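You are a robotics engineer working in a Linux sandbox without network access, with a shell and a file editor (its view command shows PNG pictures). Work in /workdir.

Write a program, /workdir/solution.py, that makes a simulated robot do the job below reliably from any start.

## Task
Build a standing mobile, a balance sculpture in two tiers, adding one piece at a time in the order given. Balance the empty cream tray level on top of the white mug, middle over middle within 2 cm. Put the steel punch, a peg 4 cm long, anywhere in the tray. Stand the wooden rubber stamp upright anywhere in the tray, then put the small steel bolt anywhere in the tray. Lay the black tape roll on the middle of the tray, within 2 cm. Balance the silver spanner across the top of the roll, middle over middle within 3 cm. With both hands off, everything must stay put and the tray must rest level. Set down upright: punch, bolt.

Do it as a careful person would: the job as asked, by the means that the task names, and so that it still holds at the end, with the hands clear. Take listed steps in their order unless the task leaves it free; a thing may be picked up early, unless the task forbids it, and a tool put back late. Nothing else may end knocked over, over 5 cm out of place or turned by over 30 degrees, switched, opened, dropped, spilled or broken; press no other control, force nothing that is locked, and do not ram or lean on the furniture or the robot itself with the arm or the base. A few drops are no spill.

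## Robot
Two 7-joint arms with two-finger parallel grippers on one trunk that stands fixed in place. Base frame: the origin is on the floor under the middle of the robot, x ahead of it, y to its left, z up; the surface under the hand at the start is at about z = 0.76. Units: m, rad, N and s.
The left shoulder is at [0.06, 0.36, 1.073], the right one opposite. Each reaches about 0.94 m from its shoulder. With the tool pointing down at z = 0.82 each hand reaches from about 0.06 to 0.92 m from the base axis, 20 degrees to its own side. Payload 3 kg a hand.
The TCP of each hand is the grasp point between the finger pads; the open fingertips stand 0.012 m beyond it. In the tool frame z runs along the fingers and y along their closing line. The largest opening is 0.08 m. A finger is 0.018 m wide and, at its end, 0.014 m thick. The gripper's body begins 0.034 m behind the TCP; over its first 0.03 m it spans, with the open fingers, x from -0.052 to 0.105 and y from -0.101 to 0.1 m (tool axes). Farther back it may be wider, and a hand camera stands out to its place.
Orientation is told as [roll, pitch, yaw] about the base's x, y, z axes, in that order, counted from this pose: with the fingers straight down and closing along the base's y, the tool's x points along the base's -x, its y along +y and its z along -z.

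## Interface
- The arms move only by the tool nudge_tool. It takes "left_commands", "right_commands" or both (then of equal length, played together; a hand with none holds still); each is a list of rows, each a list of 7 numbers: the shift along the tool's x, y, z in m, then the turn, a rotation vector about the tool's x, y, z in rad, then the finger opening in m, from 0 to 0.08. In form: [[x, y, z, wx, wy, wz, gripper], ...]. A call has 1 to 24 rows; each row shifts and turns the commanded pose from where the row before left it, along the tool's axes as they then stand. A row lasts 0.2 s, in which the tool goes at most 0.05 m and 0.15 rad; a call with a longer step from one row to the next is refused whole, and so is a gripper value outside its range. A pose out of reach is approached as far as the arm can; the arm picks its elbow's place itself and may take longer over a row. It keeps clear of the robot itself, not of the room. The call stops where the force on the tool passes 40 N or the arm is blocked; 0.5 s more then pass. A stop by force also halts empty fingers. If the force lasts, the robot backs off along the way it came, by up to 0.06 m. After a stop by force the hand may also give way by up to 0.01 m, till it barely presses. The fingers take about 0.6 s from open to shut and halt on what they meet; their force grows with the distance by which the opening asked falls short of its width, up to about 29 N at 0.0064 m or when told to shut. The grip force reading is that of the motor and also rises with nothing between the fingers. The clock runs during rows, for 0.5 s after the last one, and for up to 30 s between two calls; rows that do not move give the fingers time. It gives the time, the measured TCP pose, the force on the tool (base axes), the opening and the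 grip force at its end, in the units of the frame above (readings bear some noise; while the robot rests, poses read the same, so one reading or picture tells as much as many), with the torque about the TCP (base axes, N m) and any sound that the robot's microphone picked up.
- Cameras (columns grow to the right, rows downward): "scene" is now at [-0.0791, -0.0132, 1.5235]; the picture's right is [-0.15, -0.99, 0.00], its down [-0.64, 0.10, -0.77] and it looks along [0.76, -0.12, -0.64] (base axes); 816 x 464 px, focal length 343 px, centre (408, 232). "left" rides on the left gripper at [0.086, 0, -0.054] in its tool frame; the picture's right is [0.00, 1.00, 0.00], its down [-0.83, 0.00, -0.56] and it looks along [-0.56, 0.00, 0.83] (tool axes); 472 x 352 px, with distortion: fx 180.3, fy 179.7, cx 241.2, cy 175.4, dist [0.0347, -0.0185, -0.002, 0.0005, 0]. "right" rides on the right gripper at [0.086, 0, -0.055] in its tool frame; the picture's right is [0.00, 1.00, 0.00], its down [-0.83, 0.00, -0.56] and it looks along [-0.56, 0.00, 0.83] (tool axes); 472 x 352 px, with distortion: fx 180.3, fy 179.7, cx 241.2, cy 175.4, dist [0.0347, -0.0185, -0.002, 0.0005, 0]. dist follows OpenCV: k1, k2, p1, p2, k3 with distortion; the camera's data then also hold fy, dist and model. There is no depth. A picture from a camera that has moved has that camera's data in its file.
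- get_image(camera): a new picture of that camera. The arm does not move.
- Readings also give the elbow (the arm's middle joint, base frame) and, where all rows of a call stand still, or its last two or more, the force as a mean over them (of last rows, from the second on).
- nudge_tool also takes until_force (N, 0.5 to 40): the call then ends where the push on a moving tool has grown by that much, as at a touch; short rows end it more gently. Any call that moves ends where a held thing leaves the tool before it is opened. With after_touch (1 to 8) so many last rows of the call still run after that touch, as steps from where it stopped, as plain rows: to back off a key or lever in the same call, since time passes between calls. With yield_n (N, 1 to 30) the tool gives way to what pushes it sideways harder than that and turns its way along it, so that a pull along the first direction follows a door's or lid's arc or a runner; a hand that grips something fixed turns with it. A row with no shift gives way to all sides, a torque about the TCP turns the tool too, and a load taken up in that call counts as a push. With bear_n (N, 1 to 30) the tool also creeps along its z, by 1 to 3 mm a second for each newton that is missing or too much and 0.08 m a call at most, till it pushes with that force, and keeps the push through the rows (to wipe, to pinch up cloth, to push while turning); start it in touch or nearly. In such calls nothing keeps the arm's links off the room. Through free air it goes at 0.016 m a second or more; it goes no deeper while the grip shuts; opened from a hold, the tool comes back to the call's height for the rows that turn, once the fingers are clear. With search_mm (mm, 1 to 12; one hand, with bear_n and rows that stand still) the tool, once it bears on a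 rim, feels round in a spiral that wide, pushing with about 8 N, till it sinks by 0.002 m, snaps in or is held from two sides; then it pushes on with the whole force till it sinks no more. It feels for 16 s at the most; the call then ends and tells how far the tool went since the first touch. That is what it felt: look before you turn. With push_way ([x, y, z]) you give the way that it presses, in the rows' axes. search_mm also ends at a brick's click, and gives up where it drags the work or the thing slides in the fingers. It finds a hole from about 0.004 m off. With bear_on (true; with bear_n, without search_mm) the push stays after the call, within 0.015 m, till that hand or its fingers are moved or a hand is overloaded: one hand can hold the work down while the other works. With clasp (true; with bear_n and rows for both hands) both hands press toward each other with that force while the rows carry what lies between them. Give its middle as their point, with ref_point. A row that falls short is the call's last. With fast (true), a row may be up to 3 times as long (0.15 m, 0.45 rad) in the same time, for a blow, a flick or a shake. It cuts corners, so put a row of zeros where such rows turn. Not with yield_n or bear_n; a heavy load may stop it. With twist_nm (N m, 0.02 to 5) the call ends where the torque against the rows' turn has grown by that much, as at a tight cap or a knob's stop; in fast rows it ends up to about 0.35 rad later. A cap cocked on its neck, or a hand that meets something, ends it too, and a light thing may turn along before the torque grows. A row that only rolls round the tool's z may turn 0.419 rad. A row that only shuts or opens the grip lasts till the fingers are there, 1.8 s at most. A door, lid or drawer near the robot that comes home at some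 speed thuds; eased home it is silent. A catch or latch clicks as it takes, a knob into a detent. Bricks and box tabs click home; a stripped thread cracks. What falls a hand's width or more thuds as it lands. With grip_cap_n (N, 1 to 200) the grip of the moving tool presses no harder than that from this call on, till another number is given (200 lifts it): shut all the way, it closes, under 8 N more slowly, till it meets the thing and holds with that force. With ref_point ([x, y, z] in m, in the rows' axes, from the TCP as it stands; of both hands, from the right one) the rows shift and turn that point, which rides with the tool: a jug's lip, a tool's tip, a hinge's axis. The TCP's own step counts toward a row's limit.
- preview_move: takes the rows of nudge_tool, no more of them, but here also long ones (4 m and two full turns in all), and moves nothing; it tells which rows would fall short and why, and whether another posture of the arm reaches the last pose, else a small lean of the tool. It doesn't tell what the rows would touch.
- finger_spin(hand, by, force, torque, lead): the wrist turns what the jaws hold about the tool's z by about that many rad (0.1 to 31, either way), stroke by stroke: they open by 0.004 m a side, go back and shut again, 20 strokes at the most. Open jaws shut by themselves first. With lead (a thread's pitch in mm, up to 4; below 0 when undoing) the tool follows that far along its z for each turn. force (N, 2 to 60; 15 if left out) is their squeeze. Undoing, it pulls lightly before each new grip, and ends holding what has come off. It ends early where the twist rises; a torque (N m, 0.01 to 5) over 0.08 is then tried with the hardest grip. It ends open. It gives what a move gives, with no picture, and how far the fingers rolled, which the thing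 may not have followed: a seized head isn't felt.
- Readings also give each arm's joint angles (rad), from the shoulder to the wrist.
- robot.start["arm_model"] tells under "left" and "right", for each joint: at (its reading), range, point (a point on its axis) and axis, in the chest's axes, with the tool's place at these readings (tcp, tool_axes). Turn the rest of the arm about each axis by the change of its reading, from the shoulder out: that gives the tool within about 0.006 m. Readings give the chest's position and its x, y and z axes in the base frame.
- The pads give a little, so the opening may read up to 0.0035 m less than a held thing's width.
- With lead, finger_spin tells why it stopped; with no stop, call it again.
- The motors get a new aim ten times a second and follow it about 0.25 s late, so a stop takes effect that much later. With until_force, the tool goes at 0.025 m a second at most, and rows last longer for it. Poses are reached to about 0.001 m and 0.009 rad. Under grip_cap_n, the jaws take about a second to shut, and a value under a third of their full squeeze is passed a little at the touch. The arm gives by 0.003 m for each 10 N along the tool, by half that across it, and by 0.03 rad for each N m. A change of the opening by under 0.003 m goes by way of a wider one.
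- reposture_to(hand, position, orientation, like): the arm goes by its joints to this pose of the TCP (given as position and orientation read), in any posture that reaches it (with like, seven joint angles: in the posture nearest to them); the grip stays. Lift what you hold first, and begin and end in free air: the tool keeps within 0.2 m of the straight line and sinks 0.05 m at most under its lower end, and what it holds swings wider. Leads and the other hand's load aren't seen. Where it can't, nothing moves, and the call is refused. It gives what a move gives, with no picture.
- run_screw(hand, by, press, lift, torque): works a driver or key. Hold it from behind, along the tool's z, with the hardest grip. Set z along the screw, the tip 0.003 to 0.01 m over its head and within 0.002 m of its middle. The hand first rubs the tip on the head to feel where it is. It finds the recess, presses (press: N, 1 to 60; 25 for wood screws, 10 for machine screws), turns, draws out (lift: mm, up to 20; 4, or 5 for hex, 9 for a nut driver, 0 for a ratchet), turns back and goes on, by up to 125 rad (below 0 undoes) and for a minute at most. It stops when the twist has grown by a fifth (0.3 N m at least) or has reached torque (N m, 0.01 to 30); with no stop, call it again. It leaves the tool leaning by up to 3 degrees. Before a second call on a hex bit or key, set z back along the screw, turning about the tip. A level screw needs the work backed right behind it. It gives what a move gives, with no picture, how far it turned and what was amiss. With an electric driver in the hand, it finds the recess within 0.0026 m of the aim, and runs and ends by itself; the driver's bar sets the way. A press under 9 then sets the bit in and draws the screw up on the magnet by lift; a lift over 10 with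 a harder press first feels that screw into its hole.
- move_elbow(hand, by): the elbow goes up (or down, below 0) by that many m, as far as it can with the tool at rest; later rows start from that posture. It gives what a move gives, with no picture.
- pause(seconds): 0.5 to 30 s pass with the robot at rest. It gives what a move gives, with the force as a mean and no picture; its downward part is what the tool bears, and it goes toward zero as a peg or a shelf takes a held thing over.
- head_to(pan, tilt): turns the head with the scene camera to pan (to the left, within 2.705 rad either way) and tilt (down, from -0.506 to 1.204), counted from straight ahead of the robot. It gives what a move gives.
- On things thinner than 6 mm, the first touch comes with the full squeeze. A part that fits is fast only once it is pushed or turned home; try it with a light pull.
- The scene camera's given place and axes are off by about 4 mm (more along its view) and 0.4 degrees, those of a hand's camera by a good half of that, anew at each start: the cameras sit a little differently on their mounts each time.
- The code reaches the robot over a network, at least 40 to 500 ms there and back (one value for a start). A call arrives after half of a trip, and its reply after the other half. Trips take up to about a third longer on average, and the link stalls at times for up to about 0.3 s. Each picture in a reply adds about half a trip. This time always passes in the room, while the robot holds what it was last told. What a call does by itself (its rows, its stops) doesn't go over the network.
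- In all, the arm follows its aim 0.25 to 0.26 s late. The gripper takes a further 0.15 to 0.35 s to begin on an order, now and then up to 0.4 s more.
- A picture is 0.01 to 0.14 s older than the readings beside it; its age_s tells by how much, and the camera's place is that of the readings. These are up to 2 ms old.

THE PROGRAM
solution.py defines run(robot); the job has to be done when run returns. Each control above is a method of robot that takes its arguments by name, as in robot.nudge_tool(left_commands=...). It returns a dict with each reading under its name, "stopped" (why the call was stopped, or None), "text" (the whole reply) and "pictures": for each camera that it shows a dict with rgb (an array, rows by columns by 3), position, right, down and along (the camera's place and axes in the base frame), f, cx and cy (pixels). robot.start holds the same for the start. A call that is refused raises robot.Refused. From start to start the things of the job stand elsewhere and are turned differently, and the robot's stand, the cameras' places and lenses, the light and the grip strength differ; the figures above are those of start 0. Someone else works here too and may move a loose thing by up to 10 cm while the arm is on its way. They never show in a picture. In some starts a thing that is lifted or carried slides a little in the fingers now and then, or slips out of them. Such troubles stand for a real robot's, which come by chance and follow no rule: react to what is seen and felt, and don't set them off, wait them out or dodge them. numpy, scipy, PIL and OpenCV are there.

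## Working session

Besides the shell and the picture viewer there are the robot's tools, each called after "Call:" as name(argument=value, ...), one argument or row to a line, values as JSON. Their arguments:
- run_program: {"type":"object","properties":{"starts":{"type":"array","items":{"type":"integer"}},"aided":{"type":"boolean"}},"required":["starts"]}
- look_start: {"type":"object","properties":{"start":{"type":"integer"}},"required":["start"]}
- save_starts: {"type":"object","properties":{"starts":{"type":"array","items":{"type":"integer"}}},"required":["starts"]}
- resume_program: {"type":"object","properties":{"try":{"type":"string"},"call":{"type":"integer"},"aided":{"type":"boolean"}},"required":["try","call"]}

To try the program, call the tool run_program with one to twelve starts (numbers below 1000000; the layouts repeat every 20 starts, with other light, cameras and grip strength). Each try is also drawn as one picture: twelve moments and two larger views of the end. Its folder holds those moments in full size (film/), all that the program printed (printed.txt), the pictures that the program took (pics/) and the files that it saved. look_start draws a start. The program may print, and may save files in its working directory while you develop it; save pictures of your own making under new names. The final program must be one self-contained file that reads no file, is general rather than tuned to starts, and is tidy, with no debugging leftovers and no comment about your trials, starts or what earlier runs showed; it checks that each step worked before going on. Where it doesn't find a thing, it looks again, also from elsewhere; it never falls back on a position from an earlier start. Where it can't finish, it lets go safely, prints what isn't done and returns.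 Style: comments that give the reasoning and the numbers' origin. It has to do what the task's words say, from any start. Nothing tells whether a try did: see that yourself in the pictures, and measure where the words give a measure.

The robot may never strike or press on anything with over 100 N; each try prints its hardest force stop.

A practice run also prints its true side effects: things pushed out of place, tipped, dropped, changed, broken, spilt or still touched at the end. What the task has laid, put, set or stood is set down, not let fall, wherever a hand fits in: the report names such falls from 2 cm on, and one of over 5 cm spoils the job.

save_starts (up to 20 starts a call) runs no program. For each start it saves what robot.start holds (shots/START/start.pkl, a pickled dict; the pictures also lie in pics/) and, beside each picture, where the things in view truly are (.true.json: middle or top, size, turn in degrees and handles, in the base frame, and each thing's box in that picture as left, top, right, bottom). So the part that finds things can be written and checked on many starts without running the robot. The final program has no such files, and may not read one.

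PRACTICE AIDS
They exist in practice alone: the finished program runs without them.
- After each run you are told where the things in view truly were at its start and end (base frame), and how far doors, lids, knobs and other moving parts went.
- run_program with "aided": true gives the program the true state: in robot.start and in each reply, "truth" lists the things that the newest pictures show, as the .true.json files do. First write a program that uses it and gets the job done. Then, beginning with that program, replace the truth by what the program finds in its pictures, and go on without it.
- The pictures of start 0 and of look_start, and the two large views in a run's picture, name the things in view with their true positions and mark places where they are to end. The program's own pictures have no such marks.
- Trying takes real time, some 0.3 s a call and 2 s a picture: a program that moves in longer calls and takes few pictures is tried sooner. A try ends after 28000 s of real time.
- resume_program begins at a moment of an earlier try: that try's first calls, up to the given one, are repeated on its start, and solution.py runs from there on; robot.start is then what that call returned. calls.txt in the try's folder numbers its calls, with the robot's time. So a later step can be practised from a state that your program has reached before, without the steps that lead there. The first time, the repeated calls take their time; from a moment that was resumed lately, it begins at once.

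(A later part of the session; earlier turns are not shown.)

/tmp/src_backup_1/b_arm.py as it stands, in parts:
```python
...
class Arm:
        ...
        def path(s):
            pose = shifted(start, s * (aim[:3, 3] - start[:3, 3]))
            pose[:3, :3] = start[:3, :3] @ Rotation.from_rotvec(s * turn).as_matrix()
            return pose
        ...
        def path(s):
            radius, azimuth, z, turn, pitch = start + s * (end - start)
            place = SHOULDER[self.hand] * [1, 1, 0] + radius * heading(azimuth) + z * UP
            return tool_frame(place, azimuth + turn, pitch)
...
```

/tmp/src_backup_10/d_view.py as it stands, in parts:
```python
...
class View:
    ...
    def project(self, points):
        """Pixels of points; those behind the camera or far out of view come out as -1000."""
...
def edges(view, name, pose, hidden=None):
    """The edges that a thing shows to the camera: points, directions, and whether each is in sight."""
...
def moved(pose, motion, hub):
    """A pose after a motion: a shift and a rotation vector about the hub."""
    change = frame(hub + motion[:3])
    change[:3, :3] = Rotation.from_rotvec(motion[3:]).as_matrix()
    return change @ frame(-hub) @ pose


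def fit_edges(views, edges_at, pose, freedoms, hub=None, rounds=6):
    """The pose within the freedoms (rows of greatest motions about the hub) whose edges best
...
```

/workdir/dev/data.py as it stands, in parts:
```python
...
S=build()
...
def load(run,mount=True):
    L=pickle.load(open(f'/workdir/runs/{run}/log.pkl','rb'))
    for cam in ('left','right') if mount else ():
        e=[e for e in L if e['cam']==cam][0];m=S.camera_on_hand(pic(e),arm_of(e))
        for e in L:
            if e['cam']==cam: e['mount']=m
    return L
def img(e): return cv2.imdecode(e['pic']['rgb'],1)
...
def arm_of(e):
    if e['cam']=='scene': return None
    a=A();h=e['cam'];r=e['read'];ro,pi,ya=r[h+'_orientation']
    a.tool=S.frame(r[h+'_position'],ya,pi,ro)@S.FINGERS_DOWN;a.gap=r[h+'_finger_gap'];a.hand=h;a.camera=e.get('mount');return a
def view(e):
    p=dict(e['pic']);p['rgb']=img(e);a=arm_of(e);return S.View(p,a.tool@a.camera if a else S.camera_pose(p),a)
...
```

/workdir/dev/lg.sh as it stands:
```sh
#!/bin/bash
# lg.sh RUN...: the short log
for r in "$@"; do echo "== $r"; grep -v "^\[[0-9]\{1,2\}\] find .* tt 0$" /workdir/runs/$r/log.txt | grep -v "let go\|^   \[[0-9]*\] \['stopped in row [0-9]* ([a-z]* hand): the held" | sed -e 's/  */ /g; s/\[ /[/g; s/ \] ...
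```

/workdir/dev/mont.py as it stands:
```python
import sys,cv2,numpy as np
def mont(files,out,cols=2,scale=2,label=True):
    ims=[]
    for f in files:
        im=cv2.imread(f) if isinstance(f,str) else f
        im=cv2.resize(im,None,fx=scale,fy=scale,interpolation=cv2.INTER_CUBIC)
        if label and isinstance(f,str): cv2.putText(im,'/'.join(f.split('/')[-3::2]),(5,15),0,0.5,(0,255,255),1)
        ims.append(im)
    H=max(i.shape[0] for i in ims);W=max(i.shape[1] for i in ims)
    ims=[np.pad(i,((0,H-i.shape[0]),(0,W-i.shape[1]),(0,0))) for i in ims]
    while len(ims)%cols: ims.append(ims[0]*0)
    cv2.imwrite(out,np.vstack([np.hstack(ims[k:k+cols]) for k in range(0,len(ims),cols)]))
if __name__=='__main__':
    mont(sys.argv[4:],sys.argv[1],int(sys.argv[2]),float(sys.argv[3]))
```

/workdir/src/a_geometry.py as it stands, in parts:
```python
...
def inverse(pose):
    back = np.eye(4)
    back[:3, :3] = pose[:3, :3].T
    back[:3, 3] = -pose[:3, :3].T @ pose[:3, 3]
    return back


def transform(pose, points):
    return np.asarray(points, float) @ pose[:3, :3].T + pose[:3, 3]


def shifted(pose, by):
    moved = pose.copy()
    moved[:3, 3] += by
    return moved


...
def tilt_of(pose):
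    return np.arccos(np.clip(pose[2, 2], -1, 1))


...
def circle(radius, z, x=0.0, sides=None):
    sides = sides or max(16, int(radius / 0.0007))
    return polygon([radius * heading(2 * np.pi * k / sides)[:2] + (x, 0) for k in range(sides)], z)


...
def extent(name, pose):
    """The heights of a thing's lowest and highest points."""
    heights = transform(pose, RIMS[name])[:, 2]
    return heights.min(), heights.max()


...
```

Call:
run_program(
  starts=[164,165,166,167,168,169,170,171,172,173,174,175],
)

```text
start 164: the program ran to its end; ended at 469 s after 209 calls; force stops 0; side effects: none; picture: runs/034_start164/film.png
truly, at the start (base frame, m): sample tray middle [0.51, -0.358, 0.772], turned 90.0 degrees; mug middle [0.487, 0.121, 0.807], turned -171.0 degrees; spare punch middle [0.408, 0.255, 0.78], turned 2.0 degrees; sample tray top [0.51, -0.358, 0.764], turned 90.0 degrees; rubber stamp middle [0.411, 0.345, 0.795], turned -30.0 degrees; cover bolt middle [0.422, 0.027, 0.773], turned -166.0 degrees; duct tape middle [0.741, 0.137, 0.784], turned 96.0 degrees; spanner middle [0.595, 0.488, 0.764], turned 90.0 degrees
truly, at the end (base frame, m): sample tray middle [0.504, 0.124, 0.867], turned -135.0 degrees; spare punch middle [0.559, 0.068, 0.879], turned -104.0 degrees; rubber stamp middle [0.446, 0.182, 0.894], turned -138.0 degrees; cover bolt middle [0.506, 0.042, 0.872], turned 164.0 degrees; duct tape middle [0.504, 0.126, 0.883], turned 66.0 degrees; spanner middle [0.503, 0.126, 0.909], turned 45.0 degrees; degreaser spray trigger middle [0.535, -1.01, 0.94], turned to -0.0 degrees (shut 0.0, open 20.0); sponge middle [0.53, -0.85, 0.776]; degreaser spray middle [0.53, -0.98, 0.872], turned 100.0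 degrees
truly, parts that move: tally counter key slides from 0 (shut) to 7 (open) mm: -0 at the start, -0 to -0 on the way, -0 at the end; tally counter zeroing knob turns from 0 (shut) to 36000 (open) degrees: 0 at the start, 0 to 0 on the way, 0 at the end; press ram slides from 0 (shut) to 31 (open) mm: 0 at the start, 0 to 0 on the way, 0 at the end; degreaser spray trigger turns from 0 (shut) to 20 (open) degrees: -0 at the start, -0 to -0 on the way, -0 at the end
LEFT [] cpu 93 troubles 0

start 165: the program ran to its end; ended at 451 s after 195 calls; force stops 0; side effects: none; picture: runs/034_start165/film.png
truly, at the start (base frame, m): sample tray middle [0.601, -0.386, 0.772], turned 90.0 degrees; mug middle [0.597, 0.026, 0.807], turned 35.0 degrees; spare punch middle [0.462, 0.237, 0.78], turned -173.0 degrees; sample tray top [0.601, -0.386, 0.764], turned 90.0 degrees; rubber stamp middle [0.595, 0.257, 0.795], turned 165.0 degrees; cover bolt middle [0.482, 0.288, 0.773], turned -93.0 degrees; duct tape middle [0.713, 0.167, 0.784], turned -1.0 degrees; spanner middle [0.547, 0.382, 0.764], turned 90.0 degrees; mouse shell middle [0.84, -0.361, 0.774], turned -17.0 degrees; mouse shell middle [0.909, 0.358, 0.782], turned 62.0 degrees; button insert middle [0.946, -0.303, 0.798], turned 172.0 degrees; button insert middle [0.951, -0.226, 0.768], turned -2.0 degrees; button insert middle [0.955, -0.255, 0.78], turned 133.0 degrees; button insert middle [0.962, -0.222, 0.771], turned -179.0 degrees; button insert middle [0.948, -0.288, 0.773], turned -106.0 degrees; button insert middle [0.959, -0.259, 0.775], turned 56.0 degrees
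truly, at the end (base frame, m): sample tray middle [0.583, 0.017, 0.867], turned 75.0 degrees; spare punch middle [0.506, 0.036, 0.879], turned -113.0 degrees; rubber stamp middle [0.66, -0.004, 0.894], turned -105.0 degrees; cover bolt middle [0.51, -0.022, 0.872], turned -93.0 degrees; duct tape middle [0.584, 0.017, 0.883], turned -46.0 degrees; spanner middle [0.582, 0.018, 0.909], turned 76.0 degrees; sponge middle [0.58, -0.9, 0.776]; degreaser spray trigger middle [0.585, -1.06, 0.94], turned to -0.0 degrees (shut 0.0, open 20.0)
truly, parts that move: tally counter zeroing knob turns from 0 (shut) to 36000 (open) degrees: 0 at the start, 0 to 0 on the way, 0 at the end; tally counter key slides from 0 (shut) to 7 (open) mm: -0 at the start, -0 to -0 on the way, -0 at the end; degreaser spray trigger turns from 0 (shut) to 20 (open) degrees: -0 at the start, -0 to -0 on the way, -0 at the end
LEFT [] cpu 90 troubles 0

start 166: the program ran to its end; ended at 495 s after 206 calls; force stops 0; side effects: none; picture: runs/034_start166/film.png
truly, at the start (base frame, m): sample tray middle [0.644, -0.313, 0.772], turned 90.0 degrees; mug middle [0.564, -0.078, 0.807], turned -155.0 degrees; spare punch middle [0.46, 0.247, 0.78], turned 27.0 degrees; sample tray top [0.644, -0.313, 0.764], turned 90.0 degrees; rubber stamp middle [0.519, 0.065, 0.795], turned 82.0 degrees; cover bolt middle [0.457, -0.048, 0.773], turned -59.0 degrees; duct tape middle [0.725, 0.171, 0.784], turned 93.0 degrees; spanner middle [0.56, 0.352, 0.764], turned 90.0 degrees; mouse shell middle [0.84, -0.311, 0.774], turned -17.0 degrees
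truly, at the end (base frame, m): sample tray middle [0.581, -0.071, 0.867], turned 74.0 degrees; mug middle [0.564, -0.078, 0.807], turned -155.0 degrees; spare punch middle [0.503, -0.048, 0.879], turned 27.0 degrees; rubber stamp middle [0.66, -0.091, 0.894], turned 73.0 degrees; cover bolt middle [0.538, -0.002, 0.872], turned -29.0 degrees; duct tape middle [0.582, -0.072, 0.883], turned 62.0 degrees; spanner middle [0.579, -0.069, 0.909], turned 76.0 degrees; degreaser spray trigger middle [0.586, -1.01, 0.94], turned to -0.0 degrees (shut 0.0, open 20.0); sponge middle [0.58, -0.85, 0.776]; degreaser spray middle [0.58, -0.98, 0.872], turned 100.0 degrees
truly, parts that move: degreaser spray trigger turns from 0 (shut) to 20 (open) degrees: -0 at the start, -0 to -0 on the way, -0 at the end
LEFT [] cpu 92 troubles 0

start 167: the program ran to its end; ended at 488 s after 215 calls; force stops 0; side effects: none; picture: runs/034_start167/film.png
truly, at the start (base frame, m): sample tray middle [0.529, -0.411, 0.772], turned 90.0 degrees; mug middle [0.66, -0.179, 0.807], turned 121.0 degrees; spare punch middle [0.607, 0.171, 0.78], turned 98.0 degrees; sample tray top [0.529, -0.411, 0.764], turned 90.0 degrees; rubber stamp middle [0.672, 0.256, 0.795], turned -38.0 degrees; cover bolt middle [0.576, -0.023, 0.773], turned 147.0 degrees; duct tape middle [0.888, 0.23, 0.786], turned 89.0 degrees; spanner middle [0.511, 0.421, 0.764], turned 90.0 degrees; mouse shell middle [0.84, -0.311, 0.774], turned -17.0 degrees
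truly, at the end (base frame, m): sample tray middle [0.668, -0.195, 0.867], turned 91.0 degrees; mug middle [0.66, -0.179, 0.807], turned 121.0 degrees; rubber stamp middle [0.585, -0.197, 0.894], turned -90.0 degrees; duct tape middle [0.67, -0.194, 0.883], turned 102.0 degrees; spanner middle [0.668, -0.194, 0.909], turned 91.0 degrees; degreaser spray trigger middle [0.585, -1.01, 0.94], turned to -0.0 degrees (shut 0.0, open 20.0); sponge middle [0.58, -0.85, 0.776]; degreaser spray middle [0.58, -0.98, 0.872], turned 100.0 degrees
truly, parts that move: degreaser spray trigger turns from 0 (shut) to 20 (open) degrees: -0 at the start, -0 to -0 on the way, -0 at the end
LEFT [] cpu 95 troubles 0

start 168: the program ran to its end; ended at 579 s after 233 calls; force stops 0; side effects: none; picture: runs/034_start168/film.png
truly, at the start (base frame, m): sample tray middle [0.592, -0.466, 0.772], turned 90.0 degrees; mug middle [0.656, -0.307, 0.807], turned -9.0 degrees; spare punch middle [0.585, 0.134, 0.78], turned -86.0 degrees; sample tray top [0.592, -0.466, 0.764], turned 90.0 degrees; rubber stamp middle [0.586, 0.04, 0.795], turned -116.0 degrees; cover bolt middle [0.546, -0.036, 0.773], turned 40.0 degrees; duct tape middle [0.78, 0.089, 0.784], turned -179.0 degrees; spanner middle [0.622, 0.441, 0.764], turned 90.0 degrees; mouse shell middle [0.909, 0.308, 0.782], turned 62.0 degrees
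truly, at the end (base frame, m): sample tray middle [0.64, -0.304, 0.867], turned 90.0 degrees; mug middle [0.656, -0.307, 0.807], turned -9.0 degrees; rubber stamp middle [0.557, -0.303, 0.894], turned -90.0 degrees; duct tape middle [0.641, -0.302, 0.883], turned 105.0 degrees; spanner middle [0.641, -0.303, 0.909], turned 91.0 degrees
truly, parts that move: tally counter zeroing knob turns from 0 (shut) to 36000 (open) degrees: 0 at the start, 0 to 0 on the way, 0 at the end; tally counter key slides from 0 (shut) to 7 (open) mm: -0 at the start, -0 to -0 on the way, -0 at the end
LEFT [] cpu 95 troubles 1

start 169: the program ran to its end; ended at 529 s after 266 calls; force stops 0; side effects: none; picture: runs/034_start169/film.png
truly, at the start (base frame, m): sample tray middle [0.586, -0.465, 0.772], turned 90.0 degrees; mug middle [0.534, -0.044, 0.807], turned 152.0 degrees; spare punch middle [0.66, 0.141, 0.78], turned -104.0 degrees; sample tray top [0.586, -0.465, 0.764], turned 90.0 degrees; rubber stamp middle [0.558, 0.169, 0.795], turned 78.0 degrees; cover bolt middle [0.592, 0.083, 0.773], turned 152.0 degrees; duct tape middle [0.859, 0.14, 0.784], turned -95.0 degrees; spanner middle [0.479, 0.314, 0.764], turned 90.0 degrees; mouse shell middle [0.84, -0.361, 0.774], turned -17.0 degrees; button insert middle [0.946, -0.303, 0.798], turned 172.0 degrees; button insert middle [0.949, -0.309, 0.792], turned 161.0 degrees; button insert middle [0.948, -0.288, 0.773], turned -106.0 degrees; button insert middle [0.956, -0.254, 0.78], turned 133.0 degrees; button insert middle [0.958, -0.324, 0.787], turned -24.0 degrees; button insert middle [0.951, -0.226, 0.768], turned -2.0 degrees; button insert middle [0.959, -0.258, 0.775],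 turned 56.0 degrees
truly, at the end (base frame, m): sample tray middle [0.546, -0.05, 0.867], turned 61.0 degrees; spare punch middle [0.615, -0.087, 0.879], turned -164.0 degrees; sample tray top [0.546, -0.05, 0.859], turned 61.0 degrees; rubber stamp middle [0.476, -0.006, 0.894], turned 60.0 degrees; cover bolt middle [0.571, -0.127, 0.872], turned -131.0 degrees; duct tape middle [0.547, -0.048, 0.883], turned 135.0 degrees; spanner middle [0.548, -0.046, 0.909], turned 61.0 degrees; sponge middle [0.58, -0.9, 0.776]; degreaser spray trigger middle [0.586, -1.06, 0.94], turned to -0.0 degrees (shut 0.0, open 20.0)
truly, parts that move: tally counter key slides from 0 (shut) to 7 (open) mm: -0 at the start, -0 to -0 on the way, -0 at the end; tally counter zeroing knob turns from 0 (shut) to 36000 (open) degrees: 0 at the start, 0 to 0 on the way, 0 at the end; degreaser spray trigger turns from 0 (shut) to 20 (open) degrees: -0 at the start, -0 to -0 on the way, -0 at the end
LEFT [] cpu 105 troubles 3

start 170: the program ran to its end; ended at 1555 s after 726 calls; force stops 0; side effects: none; picture: runs/034_start170/film.png
truly, at the start (base frame, m): sample tray middle [0.626, -0.38, 0.772], turned 90.0 degrees; mug middle [0.706, -0.161, 0.807], turned -83.0 degrees; spare punch middle [0.606, -0.098, 0.78], turned 136.0 degrees; sample tray top [0.626, -0.38, 0.764], turned 90.0 degrees; rubber stamp middle [0.673, 0.2, 0.795], turned 16.0 degrees; cover bolt middle [0.513, 0.089, 0.773], turned 52.0 degrees; duct tape middle [0.808, 0.093, 0.784], turned -93.0 degrees; spanner middle [0.703, 0.063, 0.764], turned 90.0 degrees; mouse shell middle [0.959, 0.308, 0.782], turned 62.0 degrees; mouse shell middle [0.89, -0.411, 0.774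], turned -17.0 degrees
truly, at the end (base frame, m): sample tray middle [0.702, -0.139, 0.867], turned 45.0 degrees; mug middle [0.706, -0.161, 0.807], turned -83.0 degrees; rubber stamp middle [0.643, -0.08, 0.894], turned 45.0 degrees; duct tape middle [0.702, -0.138, 0.883], turned 150.0 degrees; spanner middle [0.701, -0.138, 0.909], turned 45.0 degrees
truly, parts that move: tally counter key slides from 0 (shut) to 7 (open) mm: -0 at the start, -0 to -0 on the way, -0 at the end; tally counter zeroing knob turns from 0 (shut) to 36000 (open) degrees: 0 at the start, 0 to 0 on the way, 0 at the end
LEFT [] cpu 272 troubles 13

start 171: the program ran to its end; ended at 598 s after 280 calls; force stops 0; side effects: none; picture: runs/034_start171/film.png
truly, at the start (base frame, m): sample tray middle [0.559, -0.3, 0.772], turned 90.0 degrees; mug middle [0.576, -0.109, 0.807], turned 77.0 degrees; spare punch middle [0.52, 0.372, 0.78], turned 20.0 degrees; sample tray top [0.559, -0.3, 0.764], turned 90.0 degrees; rubber stamp middle [0.465, 0.336, 0.795], turned -6.0 degrees; cover bolt middle [0.447, 0.073, 0.773], turned -69.0 degrees; duct tape middle [0.795, -0.012, 0.784], turned -4.0 degrees; spanner middle [0.665, 0.165, 0.764], turned 90.0 degrees; mouse shell middle [0.909, 0.358, 0.782], turned 62.0 degrees
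truly, at the end (base frame, m): sample tray middle [0.573, -0.126, 0.867], turned 61.0 degrees; mug middle [0.576, -0.109, 0.807], turned 77.0 degrees; spare punch middle [0.502, -0.088, 0.879], turned -42.0 degrees; sample tray top [0.573, -0.126, 0.859], turned 61.0 degrees; rubber stamp middle [0.643, -0.165, 0.894], turned -118.0 degrees; cover bolt middle [0.495, -0.145, 0.872], turned -129.0 degrees; duct tape middle [0.572, -0.127, 0.883], turned -66.0 degrees; spanner middle [0.571, -0.128, 0.909], turned 61.0 degrees; sponge middle [0.58, -0.9, 0.776]; degreaser spray trigger middle [0.586, -1.06, 0.94], turned to -0.0 degrees (shut 0.0, open 20.0)
truly, parts that move: tally counter key slides from 0 (shut) to 7 (open) mm: -0 at the start, -0 to -0 on the way, -0 at the end; degreaser spray trigger turns from 0 (shut) to 20 (open) degrees: -0 at the start, -0 to -0 on the way, -0 at the end
LEFT [] cpu 149 troubles 2

start 172: the program ran to its end; ended at 508 s after 244 calls; force stops 0; side effects: none; picture: runs/034_start172/film.png
truly, at the start (base frame, m): sample tray middle [0.667, -0.354, 0.772], turned 90.0 degrees; mug middle [0.553, -0.098, 0.807], turned 22.0 degrees; spare punch middle [0.661, 0.241, 0.78], turned -179.0 degrees; sample tray top [0.667, -0.354, 0.764], turned 90.0 degrees; rubber stamp middle [0.625, 0.023, 0.795], turned 150.0 degrees; cover bolt middle [0.503, 0.04, 0.773], turned 164.0 degrees; duct tape middle [0.868, 0.161, 0.784], turned -90.0 degrees; spanner middle [0.632, 0.403, 0.764], turned 90.0 degrees; mouse shell middle [0.89, -0.361, 0.774], turned -17.0 degrees; button insert middle [0.996, -0.303, 0.798], turned 172.0 degrees
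truly, at the end (base frame, m): sample tray middle [0.536, -0.103, 0.867], turned 60.0 degrees; spare punch middle [0.466, -0.062, 0.879], turned -179.0 degrees; rubber stamp middle [0.606, -0.143, 0.894], turned -119.0 degrees; cover bolt middle [0.511, -0.025, 0.872], turned 164.0 degrees; duct tape middle [0.537, -0.105, 0.883], turned -45.0 degrees; spanner middle [0.535, -0.104, 0.909], turned 61.0 degrees
LEFT [] cpu 88 troubles 0

start 173: the program ran to its end; ended at 402 s after 172 calls; force stops 0; side effects: none; picture: runs/034_start173/film.png
truly, at the start (base frame, m): sample tray middle [0.556, -0.467, 0.772], turned 90.0 degrees; mug middle [0.532, -0.068, 0.807], turned 128.0 degrees; spare punch middle [0.606, 0.276, 0.78], turned 14.0 degrees; sample tray top [0.556, -0.467, 0.764], turned 90.0 degrees; rubber stamp middle [0.537, 0.22, 0.795], turned -102.0 degrees; cover bolt middle [0.595, 0.193, 0.773], turned -16.0 degrees; duct tape middle [0.841, 0.079, 0.784], turned -1.0 degrees; spanner middle [0.685, 0.395, 0.764], turned 90.0 degrees; mouse shell middle [0.909, 0.358, 0.782], turned 62.0 degrees
truly, at the end (base frame, m): sample tray middle [0.545, -0.083, 0.867], turned 60.0 degrees; spare punch middle [0.612, -0.123, 0.879], turned 119.0 degrees; rubber stamp middle [0.473, -0.041, 0.894], turned -120.0 degrees; cover bolt middle [0.568, -0.162, 0.872], turned -16.0 degrees; duct tape middle [0.545, -0.083, 0.883], turned -121.0 degrees; spanner middle [0.545, -0.082, 0.909], turned 60.0 degrees; sponge middle [0.58, -0.9, 0.776]; degreaser spray trigger middle [0.585, -1.06, 0.94], turned to -0.0 degrees (shut 0.0, open 20.0)
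truly, parts that move: tally counter key slides from 0 (shut) to 7 (open) mm: -0 at the start, -0 to -0 on the way, -0 at the end; tally counter zeroing knob turns from 0 (shut) to 36000 (open) degrees: 0 at the start, 0 to 0 on the way, 0 at the end; degreaser spray trigger turns from 0 (shut) to 20 (open) degrees: -0 at the start, -0 to -0 on the way, -0 at the end
LEFT [] cpu 83 troubles 0

start 174: the program ran to its end; ended at 545 s after 248 calls; force stops 1, the hardest at 40 N; side effects: none; picture: runs/034_start174/film.png
truly, at the start (base frame, m): sample tray middle [0.543, -0.473, 0.772], turned 90.0 degrees; mug middle [0.591, -0.224, 0.807], turned 173.0 degrees; spare punch middle [0.494, -0.075, 0.78], turned -120.0 degrees; sample tray top [0.543, -0.473, 0.764], turned 90.0 degrees; rubber stamp middle [0.554, -0.047, 0.795], turned -78.0 degrees; cover bolt middle [0.619, 0.146, 0.773], turned 12.0 degrees; duct tape middle [0.717, 0.056, 0.784], turned 180.0 degrees; spanner middle [0.554, 0.382, 0.764], turned 90.0 degrees; mouse shell middle [0.84, -0.411, 0.774], turned -17.0 degrees
truly, at the end (base frame, m): sample tray middle [0.609, -0.227, 0.867], turned 90.0 degrees; mug middle [0.591, -0.224, 0.807], turned 173.0 degrees; rubber stamp middle [0.528, -0.226, 0.894], turned -90.0 degrees; duct tape middle [0.61, -0.228, 0.883], turned -135.0 degrees; spanner middle [0.61, -0.227, 0.909], turned 90.0 degrees
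truly, parts that move: tally counter zeroing knob turns from 0 (shut) to 36000 (open) degrees: 0 at the start, 0 to 0 on the way, 0 at the end; tally counter key slides from 0 (shut) to 7 (open) mm: -0 at the start, -0 to -0 on the way, -0 at the end
LEFT [] cpu 93 troubles 1

start 175: the program ran to its end; ended at 615 s after 273 calls; force stops 0; side effects: none; picture: runs/034_start175/film.png
truly, at the start (base frame, m): sample tray middle [0.63, -0.456, 0.772], turned 90.0 degrees; mug middle [0.672, -0.123, 0.807], turned 103.0 degrees; spare punch middle [0.479, -0.003, 0.78], turned -10.0 degrees; sample tray top [0.63, -0.456, 0.764], turned 90.0 degrees; rubber stamp middle [0.653, 0.262, 0.795], turned -145.0 degrees; cover bolt middle [0.636, 0.104, 0.773], turned -33.0 degrees; duct tape middle [0.828, 0.08, 0.784], turned -93.0 degrees; spanner middle [0.517, 0.345, 0.764], turned 90.0 degrees; mouse shell middle [0.909, 0.358, 0.782], turned 62.0 degrees
truly, at the end (base frame, m): sample tray middle [0.676, -0.141, 0.867], turned 90.0 degrees; mug middle [0.672, -0.123, 0.807], turned 103.0 degrees; rubber stamp middle [0.592, -0.143, 0.894], turned -90.0 degrees; duct tape middle [0.676, -0.141, 0.883], turned -138.0 degrees; spanner middle [0.674, -0.141, 0.909], turned 91.0 degrees; sponge middle [0.58, -0.9, 0.776]; degreaser spray trigger middle [0.586, -1.06, 0.94], turned to -0.0 degrees (shut 0.0, open 20.0)
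truly, parts that move: degreaser spray trigger turns from 0 (shut) to 20 (open) degrees: -0 at the start, -0 to -0 on the way, -0 at the end
LEFT [] cpu 109 troubles 4
```

```bash
cd /workdir; W=170 dev/lg.sh 034_start174 034_start170
```

```text
== 034_start174
[15] find tray pics 9-9 
[17] find mug pics 10-10 
[19] find roll pics 11-11 
[21] find stamp pics 12-12 
[24] find spanner pics 13-13 
[26] find punch pics 14-14 
[28] find bolt pics 15-15 
[28] take punch left 0.021 pick [0.495 -0.075 0.788] yaw 30 pitch -0.30 -> [0.51 0.08 0.788] yaw -75 pitch -0.30
[51] set_down punch pics 21-21 
[54] take tray right 0.027 pick [0.544 -0.566 0.779] yaw 0 -> [0.609 -0.319 0.874] yaw -0
! the tray isn't where it was.
 [60] pic 24 hand at [0.544 -0.566 0.812]
[63] find tray pics 25-25 
[65] take tray right 0.034 pick [0.59 -0.588 0.779] yaw -1 -> [0.609 -0.319 0.874] yaw -0
[91] set_down tray pics 33-33 
[91] take punch right 0.025 pick [0.511 0.081 0.788] yaw 165 -> [0.69 -0.228 0.887] yaw -0
[114] set_down punch pics 40-40 
[114] take stamp left 0.030 pick [0.555 -0.046 0.815] yaw -93 -> [0.528 -0.226 0.914] yaw -105
[142] set_down stamp pics 47-47 
[142] take bolt right 0.022 pick [0.619 0.146 0.781] yaw -45 -> [0.67 -0.171 0.88] yaw 75
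[168] set_down bolt pics 54-54 
[168] take roll right 0.028 pick [0.706 0.011 0.794] yaw -15 -> [0.634 -0.268 0.893] yaw 30
[195] set_down roll pics 60-60 
[195] take spanner left 0.031 pick [0.555 0.383 0.773] yaw -90 -> [0.57 0.23 0.773] yaw -90
[219] set_down spanner pics 66-66 
[219] take spanner right 0.014 pick [0.569 0.231 0.773] yaw 90 -> [0.61 -0.227 0.917] yaw 90
 [231] ['stopped in row 1 (right hand): the force on the tool passed its limit ']
[246] set_down spanner pics 73-73 
LEFT [] cpu 93
== 034_start170
[15] find tray pics 9-9 
[17] find mug pics 10-10 
[19] find roll pics 11-11 
[21] find stamp pics 12-12 
[23] find spanner pics 13-13 
[25] find punch pics 14-14 
[27] find bolt pics 15-15 
[27] take punch right 0.022 pick [0.606 -0.098 0.788] yaw -15 pitch -0.30 -> [0.6 0.05 0.788] yaw 60 pitch -0.30
[52] set_down punch pics 21-21 
[56] take tray right 0.029 pick [0.626 -0.472 0.779] yaw -0 -> [0.638 -0.208 0.874] yaw -45
! the tray slipped out of the hand.
 [67] pic 25 hand at [0.626 -0.472 0.804]
[71] find tray pics 26-26 
[73] take tray right 0.029 pick [0.626 -0.474 0.779] yaw -1 -> [0.638 -0.208 0.874] yaw -45
[98] set_down tray pics 34-34 
[98] take punch right 0.024 pick [0.6 0.049 0.788] yaw -45 -> [0.762 -0.198 0.887] yaw -45
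[122] set_down punch pics 41-41 
[122] take stamp left 0.034 pick [0.675 0.203 0.815] yaw -74 -> [0.648 -0.083 0.914] yaw -45
[146] set_down stamp pics 48-48 
[146] take bolt right 0.023 pick [0.513 0.089 0.781] yaw 45 -> [0.708 -0.223 0.88] yaw 45
[174] set_down bolt pics 55-55 
[174] take roll left 0.022 pick [0.775 0.128 0.794] yaw 45 -> [0.624 0.301 0.794] yaw -30
[196] set_down roll pics 61-61 
[196] take roll right 0.024 pick [0.577 0.218 0.794] yaw 150 -> [0.752 -0.129 0.893] yaw -75
! the roll has slid in the fingers.
 [216] pic 66 hand at [0.693 0.048 0.979]
[216] put_down roll
[229] set_down roll pics 69-69 
[229] take roll right 0.026 pick [0.706 -0.447 0.794] yaw -75 -> [0.752 -0.129 0.893] yaw -75
! what should carry the roll isn't as it was.
 [247] pic 74 hand at [0.751 -0.129 0.983]
[247] put_down roll
[260] set_down roll pics 77-77 unsure {'stamp'}
[262] find stamp pics 78-78 
[262] take bolt right 0.017 pick [0.71 -0.223 0.88] yaw 75 -> [0.57 -0.31 0.781] yaw 75
! the bolt isn't where it was.
 [264] pic 79 hand at [0.711 -0.221 0.977]
[268] find bolt pics 80-81 
[268] take bolt right 0.012 pick [0.693 -0.232 0.88] yaw 45 -> [0.57 -0.28 0.781] yaw 45
! something near the bolt isn't where it was.
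 [270] pic 82 hand at [0.691 -0.233 0.98]
[272] find tray pics 83-83 
[276] find punch pics 84-85 
[276] take bolt right 0.016 pick [0.693 -0.232 0.88] yaw 45 -> [0.54 -0.31 0.781] yaw 30
[301] set_down bolt pics 91-91 
[301] take stamp left 0.028 pick [0.676 -0.077 0.914] yaw -60 -> [0.57 0.05 0.815] yaw -60
[330] set_down stamp pics 97-97 
[330] take punch right 0.023 pick [0.748 -0.221 0.887] yaw 120 -> [0.81 -0.34 0.788] yaw 105
! the punch slipped out of the hand.
 [345] pic 101 hand at [0.809 -0.341 0.863]
[352] find punch pics 102-103 
[352] take tray right 0.030 pick [0.63 -0.195 0.874] yaw -63 -> [0.638 -0.208 0.874] yaw -45
[378] set_down tray pics 110-110 
[378] take punch right 0.022 pick [0.81 -0.34 0.788] yaw 105 -> [0.758 -0.196 0.887] yaw -45
! the punch slipped out of the hand.
 [392] pic 114 hand at [0.807 -0.34 0.864]
[403] find punch pics 115-117 
[403] take punch right -0.012 pick [0.81 -0.312 0.776] yaw -94 pitch 0.45 -> [0.72 -0.625 0.776] yaw 99 pitch 0.45
! the right hand fell short of its aim.
 [420] pic 121 hand at [0.801 -0.36 0.821]
[420] put_down punch
[432] set_down punch pics 124-124 unsure {'punch'}
[441] find punch pics 125-127 
[441] take punch right 0.014 pick [0.814 -0.543 0.773] yaw 50 -> [0.75 -0.662 0.773] yaw 90
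! the right hand was stopped in row 6 (right hand): the force on the tool changed by as much as was asked; the commanded pose now lies on the row's line, as far along as 
 [448] pic 129 hand at [0.815 -0.544 0.782]
[454] find punch pics 130-131 
[454] take punch right 0.010 pick [0.814 -0.543 0.776] yaw -130 pitch 0.45 -> [0.744 -0.646 0.776] yaw 45 pitch 0.45
! the right hand fell short of its aim.
 [456] pic 131 hand at [0.808 -0.547 0.88]
[463] find punch pics 132-133 
[463] take punch right -0.009 pick [0.814 -0.544 0.773] yaw 50 -> [0.75 -0.662 0.773] yaw 90
! the right hand was stopped in row 6 (right hand): the force on the tool changed by as much as was asked; the commanded pose now lies on the row's line, as far along as 
 [471] pic 135 hand at [0.816 -0.544 0.782]
[477] find punch pics 136-137 
[477] take punch right 0.010 pick [0.814 -0.543 0.776] yaw 50 pitch -0.55 -> [0.72 -0.662 0.776] yaw 90 pitch -0.55
! the punch slipped out of the hand.
 [495] pic 141 hand at [0.722 -0.662 0.814]
[503] find punch pics 142-144 
[503] take punch right 0.033 pick [0.752 -0.631 0.773] yaw -87 -> [0.744 -0.646 0.773] yaw 45
[529] set_down punch pics 150-150 
[529] take punch right 0.019 pick [0.745 -0.646 0.776] yaw -134 pitch 0.85 -> [0.747 -0.641 0.79] yaw 15 pitch -0.59
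! the right hand fell short of its aim.
 [530] pic 150 hand at [0.744 -0.644 0.881]
[539] find punch pics 151-153 
[539] take punch right 0.016 pick [0.745 -0.646 0.776] yaw 44 pitch -0.55 -> [0.773 -0.614 0.788] yaw -150 pitch 1.06
[569] set_down punch pics 159-159 
[569] take punch right 0.023 pick [0.78 -0.608 0.788] yaw -45 -> [0.758 -0.196 0.887] yaw -45
[596] set_down punch pics 166-166 
[596] take stamp left 0.035 pick [0.57 0.05 0.815] yaw -60 -> [0.644 -0.081 0.914] yaw -45
[622] set_down stamp pics 173-173 
[622] take bolt right 0.023 pick [0.542 -0.311 0.781] yaw 45 -> [0.705 -0.221 0.88] yaw 45
[646] set_down bolt pics 180-180 
[646] take roll right 0.026 pick [0.704 -0.447 0.794] yaw -75 -> [0.748 -0.127 0.893] yaw -75
[668] set_down roll pics 186-186 
[668] take spanner left 0.026 pick [0.704 0.064 0.775] yaw -90 pitch -0.30 -> [0.63 0.14 0.775] yaw -135 pitch -0.30
[695] set_down spanner pics 192-192 
[695] take spanner right 0.016 pick [0.631 0.139 0.773] yaw 45 -> [0.702 -0.138 0.917] yaw 45
[724] set_down spanner pics 199-199 
LEFT [] cpu 272
```

```bash
cd /workdir/dev; export OMP_NUM_THREADS=1; cat ov.py | head -30; sed -n '226,236p' ../runs/034_start174/calls.txt | cut -c1-260; echo; sed -n '205,250p' ../runs/034_start170/calls.txt | cut -c1-140; python ov.py 4 1.0 034_start170:64,65,66,67,68,69,73,74
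```

```text
"""ov.py cols scale RUN:i,j,... : pictures with the believed things overlaid"""
from data import *
ims=[]
for spec in sys.argv[3:]:
    run,idx=spec.split(':');L=load(run)
    for i in map(int,idx.split(',')):
        v=view(L[i]);im=img(L[i])[:,:,::-1].copy()
        for n,p in L[i]['things'].items():
            try: pts,d,ok=S.edges(v,n,p)
            except Exception: continue
            for x,y in v.project(pts[ok])[::2]: cv2.circle(im,(int(x*4),int(y*4)),2,(0,0,255),-1,cv2.LINE_AA,2)
        cv2.putText(im,f"{run[4:]} {i} {L[i]['cam']} {L[i]['tag']}",(5,15),0,0.5,(0,255,255),1);ims.append(cv2.resize(im,(472,352)))
mont(ims,'/workdir/view/m.png',int(sys.argv[1]),float(sys.argv[2]))
226 501.5 s nudge_tool
227 501.7 s get_image
228 503.6 s nudge_tool
229 507.3 s nudge_tool
230 507.5 s get_image
231 508.9 s nudge_tool
232 510.7 s nudge_tool
233 510.9 s get_image
234 516.0 s nudge_tool
235 516.3 s get_image
236 519.4 s nudge_tool

205 480.8 s get_image
206 483.7 s nudge_tool
207 485.2 s nudge_tool
208 486.8 s nudge_tool
209 488.3 s nudge_tool
210 488.6 s get_image
211 490.8 s nudge_tool
212 492.9 s nudge_tool
213 493.1 s get_image
214 498.0 s nudge_tool
215 501.9 s nudge_tool
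216 502.2 s get_image
217 504.4 s get_image
218 510.9 s nudge_tool
219 514.9 s nudge_tool
220 515.1 s get_image
221 519.8 s nudge_tool
222 521.3 s nudge_tool
223 522.9 s nudge_tool
224 524.4 s nudge_tool
225 528.0 s nudge_tool
226 529.5 s nudge_tool
227 531.3 s nudge_tool
228 533.0 s nudge_tool
229 533.2 s get_image
230 537.7 s nudge_tool
231 537.9 s get_image
232 540.1 s nudge_tool
233 541.7 s nudge_tool
234 543.2 s nudge_tool
235 544.8 s nudge_tool
236 545.0 s get_image
237 547.9 s nudge_tool
238 549.4 s nudge_tool
239 550.9 s nudge_tool
240 552.4 s nudge_tool
241 552.7 s get_image
242 554.5 s nudge_tool
243 556.6 s nudge_tool
244 556.8 s get_image
245 559.0 s nudge_tool
246 563.9 s nudge_tool
247 564.1 s get_image
248 565.8 s get_image
249 568.7 s nudge_tool
250 574.0 s nudge_tool
```

View /workdir/view/m.png

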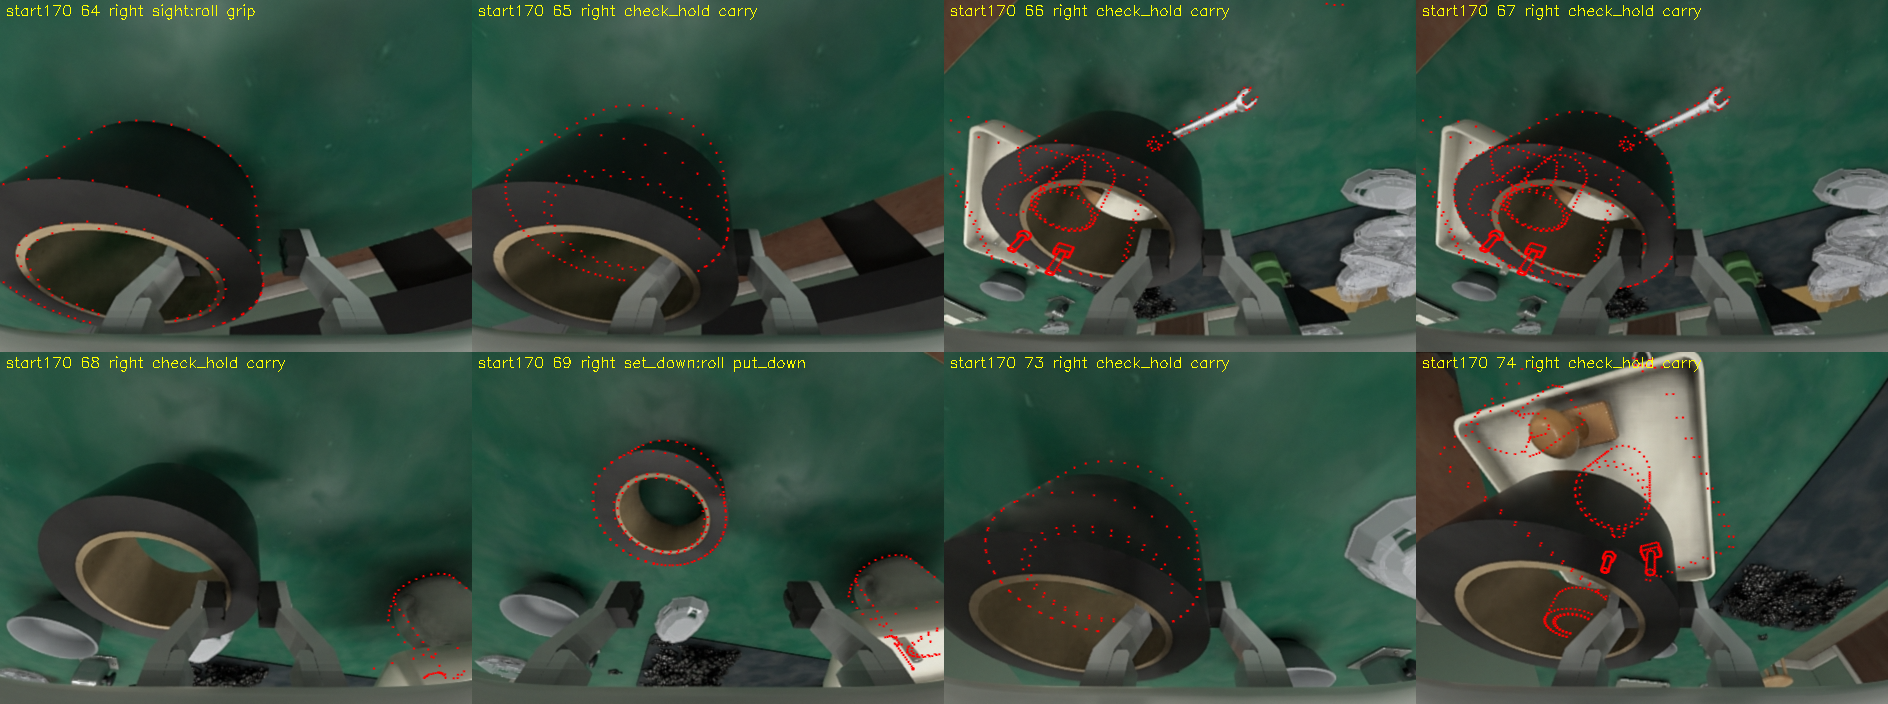

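```bash
cd /workdir/dev; export OMP_NUM_THREADS=1; cat > /tmp/h1.py <<'EOF'
import sys; sys.path.insert(0,'/workdir/dev')
from data import *
np.set_printoptions(precision=3,suppress=True,linewidth=150)
L=load('034_start170')
held0=S.inverse(arm_of(L[64]).tool)@L[65]['things']['roll']
ims=[]
for i in (65,66,67,68):
    e=L[i];a=arm_of(e);v=view(e);exp=a.tool@held0
    print(i,'tool',a.tool[:3,3],'gap',a.gap,'force',e['read']['right_ft_force'],'mom',e['read']['right_moment'])
    nxt=L[i+1]['things']['roll'];print('  believed after: dz %.1f tilt %.1f low %.3f'%(1000*(nxt[2,3]-exp[2,3]),np.degrees(S.tilt_of(nxt)),S.extent('roll',nxt)[0]))
    across=a.tool[:3,1];best=[]
    for sunk in (0,0.004,0.013,0.022,0.03):
      for t in (-0.3,0,0.3):
        fr=[(0,0,0.006,0,0,0),(0,0,0,*0.15*across),(0,0,0,*0.15*np.cross(across,S.UP)),(0,0,0,0,0,0.1)]
        p=S.moved(S.shifted(exp,-sunk*S.UP),np.r_[0,0,0,t*np.cross(across,S.UP)],a.tool[:3,3])
        f=S.fit_edges([v],lambda view,pose:S.edges(view,'roll',pose),p,fr,a.tool[:3,3]);best.append((f.score,sunk,t,f.pose))
    for s,sunk,t,p in sorted(best,key=lambda b:-b[0])[:3]: print('   %.2f'%s,sunk,t,'dz %.1f tilt %.1f low %.3f'%(1000*(p[2,3]-exp[2,3]),np.degrees(S.tilt_of(p)),S.extent('roll',p)[0]), 'grip depth',S.transform(S.inverse(p),a.tool[:3,3]))
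    im=img(e)[:,:,::-1].copy();p=max(best,key=lambda b:b[0])[3]
    for q,c in ((p,(0,255,0)),(nxt,(0,0,255))):
        pts,d,ok=S.edges(v,'roll',q)
        for x,y in v.project(pts[ok]): cv2.circle(im,(int(x*4),int(y*4)),3,c,-1,cv2.LINE_AA,2)
    ims.append(im)
mont(ims,'/workdir/view/m.png',2,1.6)
print(S.extent('stamp',L[66]['things']['stamp']))
EOF
python /tmp/h1.py
```

```text
65 tool [0.575 0.219 0.823] gap 0.0176 force [-0.4, -0.3, -2.2] mom [-0.08, 0.04, -0.03]
  believed after: dz 0.3 tilt 0.3 low 0.789
   0.56 0 0 dz 0.2 tilt 0.9 low 0.788 grip depth [ 0.034 -0.034  0.033]
   0.56 0.004 0 dz -0.5 tilt 0.7 low 0.788 grip depth [ 0.034 -0.034  0.034]
   0.39 0.013 0 dz -2.1 tilt 3.0 low 0.784 grip depth [ 0.034 -0.035  0.038]
66 tool [0.693 0.048 0.979] gap 0.0169 force [0.0, -0.4, -2.8] mom [0.12, -0.07, -0.01]
  believed after: dz -25.4 tilt 3.0 low 0.917
   0.74 0.03 0 dz -25.5 tilt 2.6 low 0.917 grip depth [ 0.033 -0.034  0.057]
   0.73 0.022 0 dz -25.4 tilt 2.7 low 0.917 grip depth [ 0.033 -0.035  0.057]
   0.60 0.013 0 dz -24.6 tilt 3.9 low 0.917 grip depth [ 0.034 -0.035  0.055]
67 tool [0.693 0.048 0.979] gap 0.0169 force [0.0, -0.4, -2.8] mom [0.12, -0.07, -0.01]
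  believed after: dz -25.4 tilt 3.0 low 0.917
   0.75 0.03 0 dz -25.4 tilt 2.8 low 0.917 grip depth [ 0.033 -0.034  0.056]
   0.73 0.022 0 dz -25.4 tilt 2.8 low 0.917 grip depth [ 0.033 -0.035  0.056]
   0.59 0.013 0 dz -24.5 tilt 3.9 low 0.917 grip depth [ 0.034 -0.035  0.055]
68 tool [ 0.646 -0.416  0.864] gap 0.0169 force [-1.4, 0.3, -2.2] mom [0.11, 0.01, -0.03]
  believed after: dz -71.0 tilt 0.0 low 0.760
   0.79 0.03 0 dz -25.5 tilt 2.4 low 0.803 grip depth [ 0.034 -0.034  0.057]
   0.72 0.022 0 dz -25.7 tilt 2.5 low 0.803 grip depth [ 0.034 -0.034  0.057]
   0.55 0.013 0 dz -24.7 tilt 4.3 low 0.802 grip depth [ 0.034 -0.035  0.055]
(np.float64(0.859), np.float64(0.9289999999999999))
```

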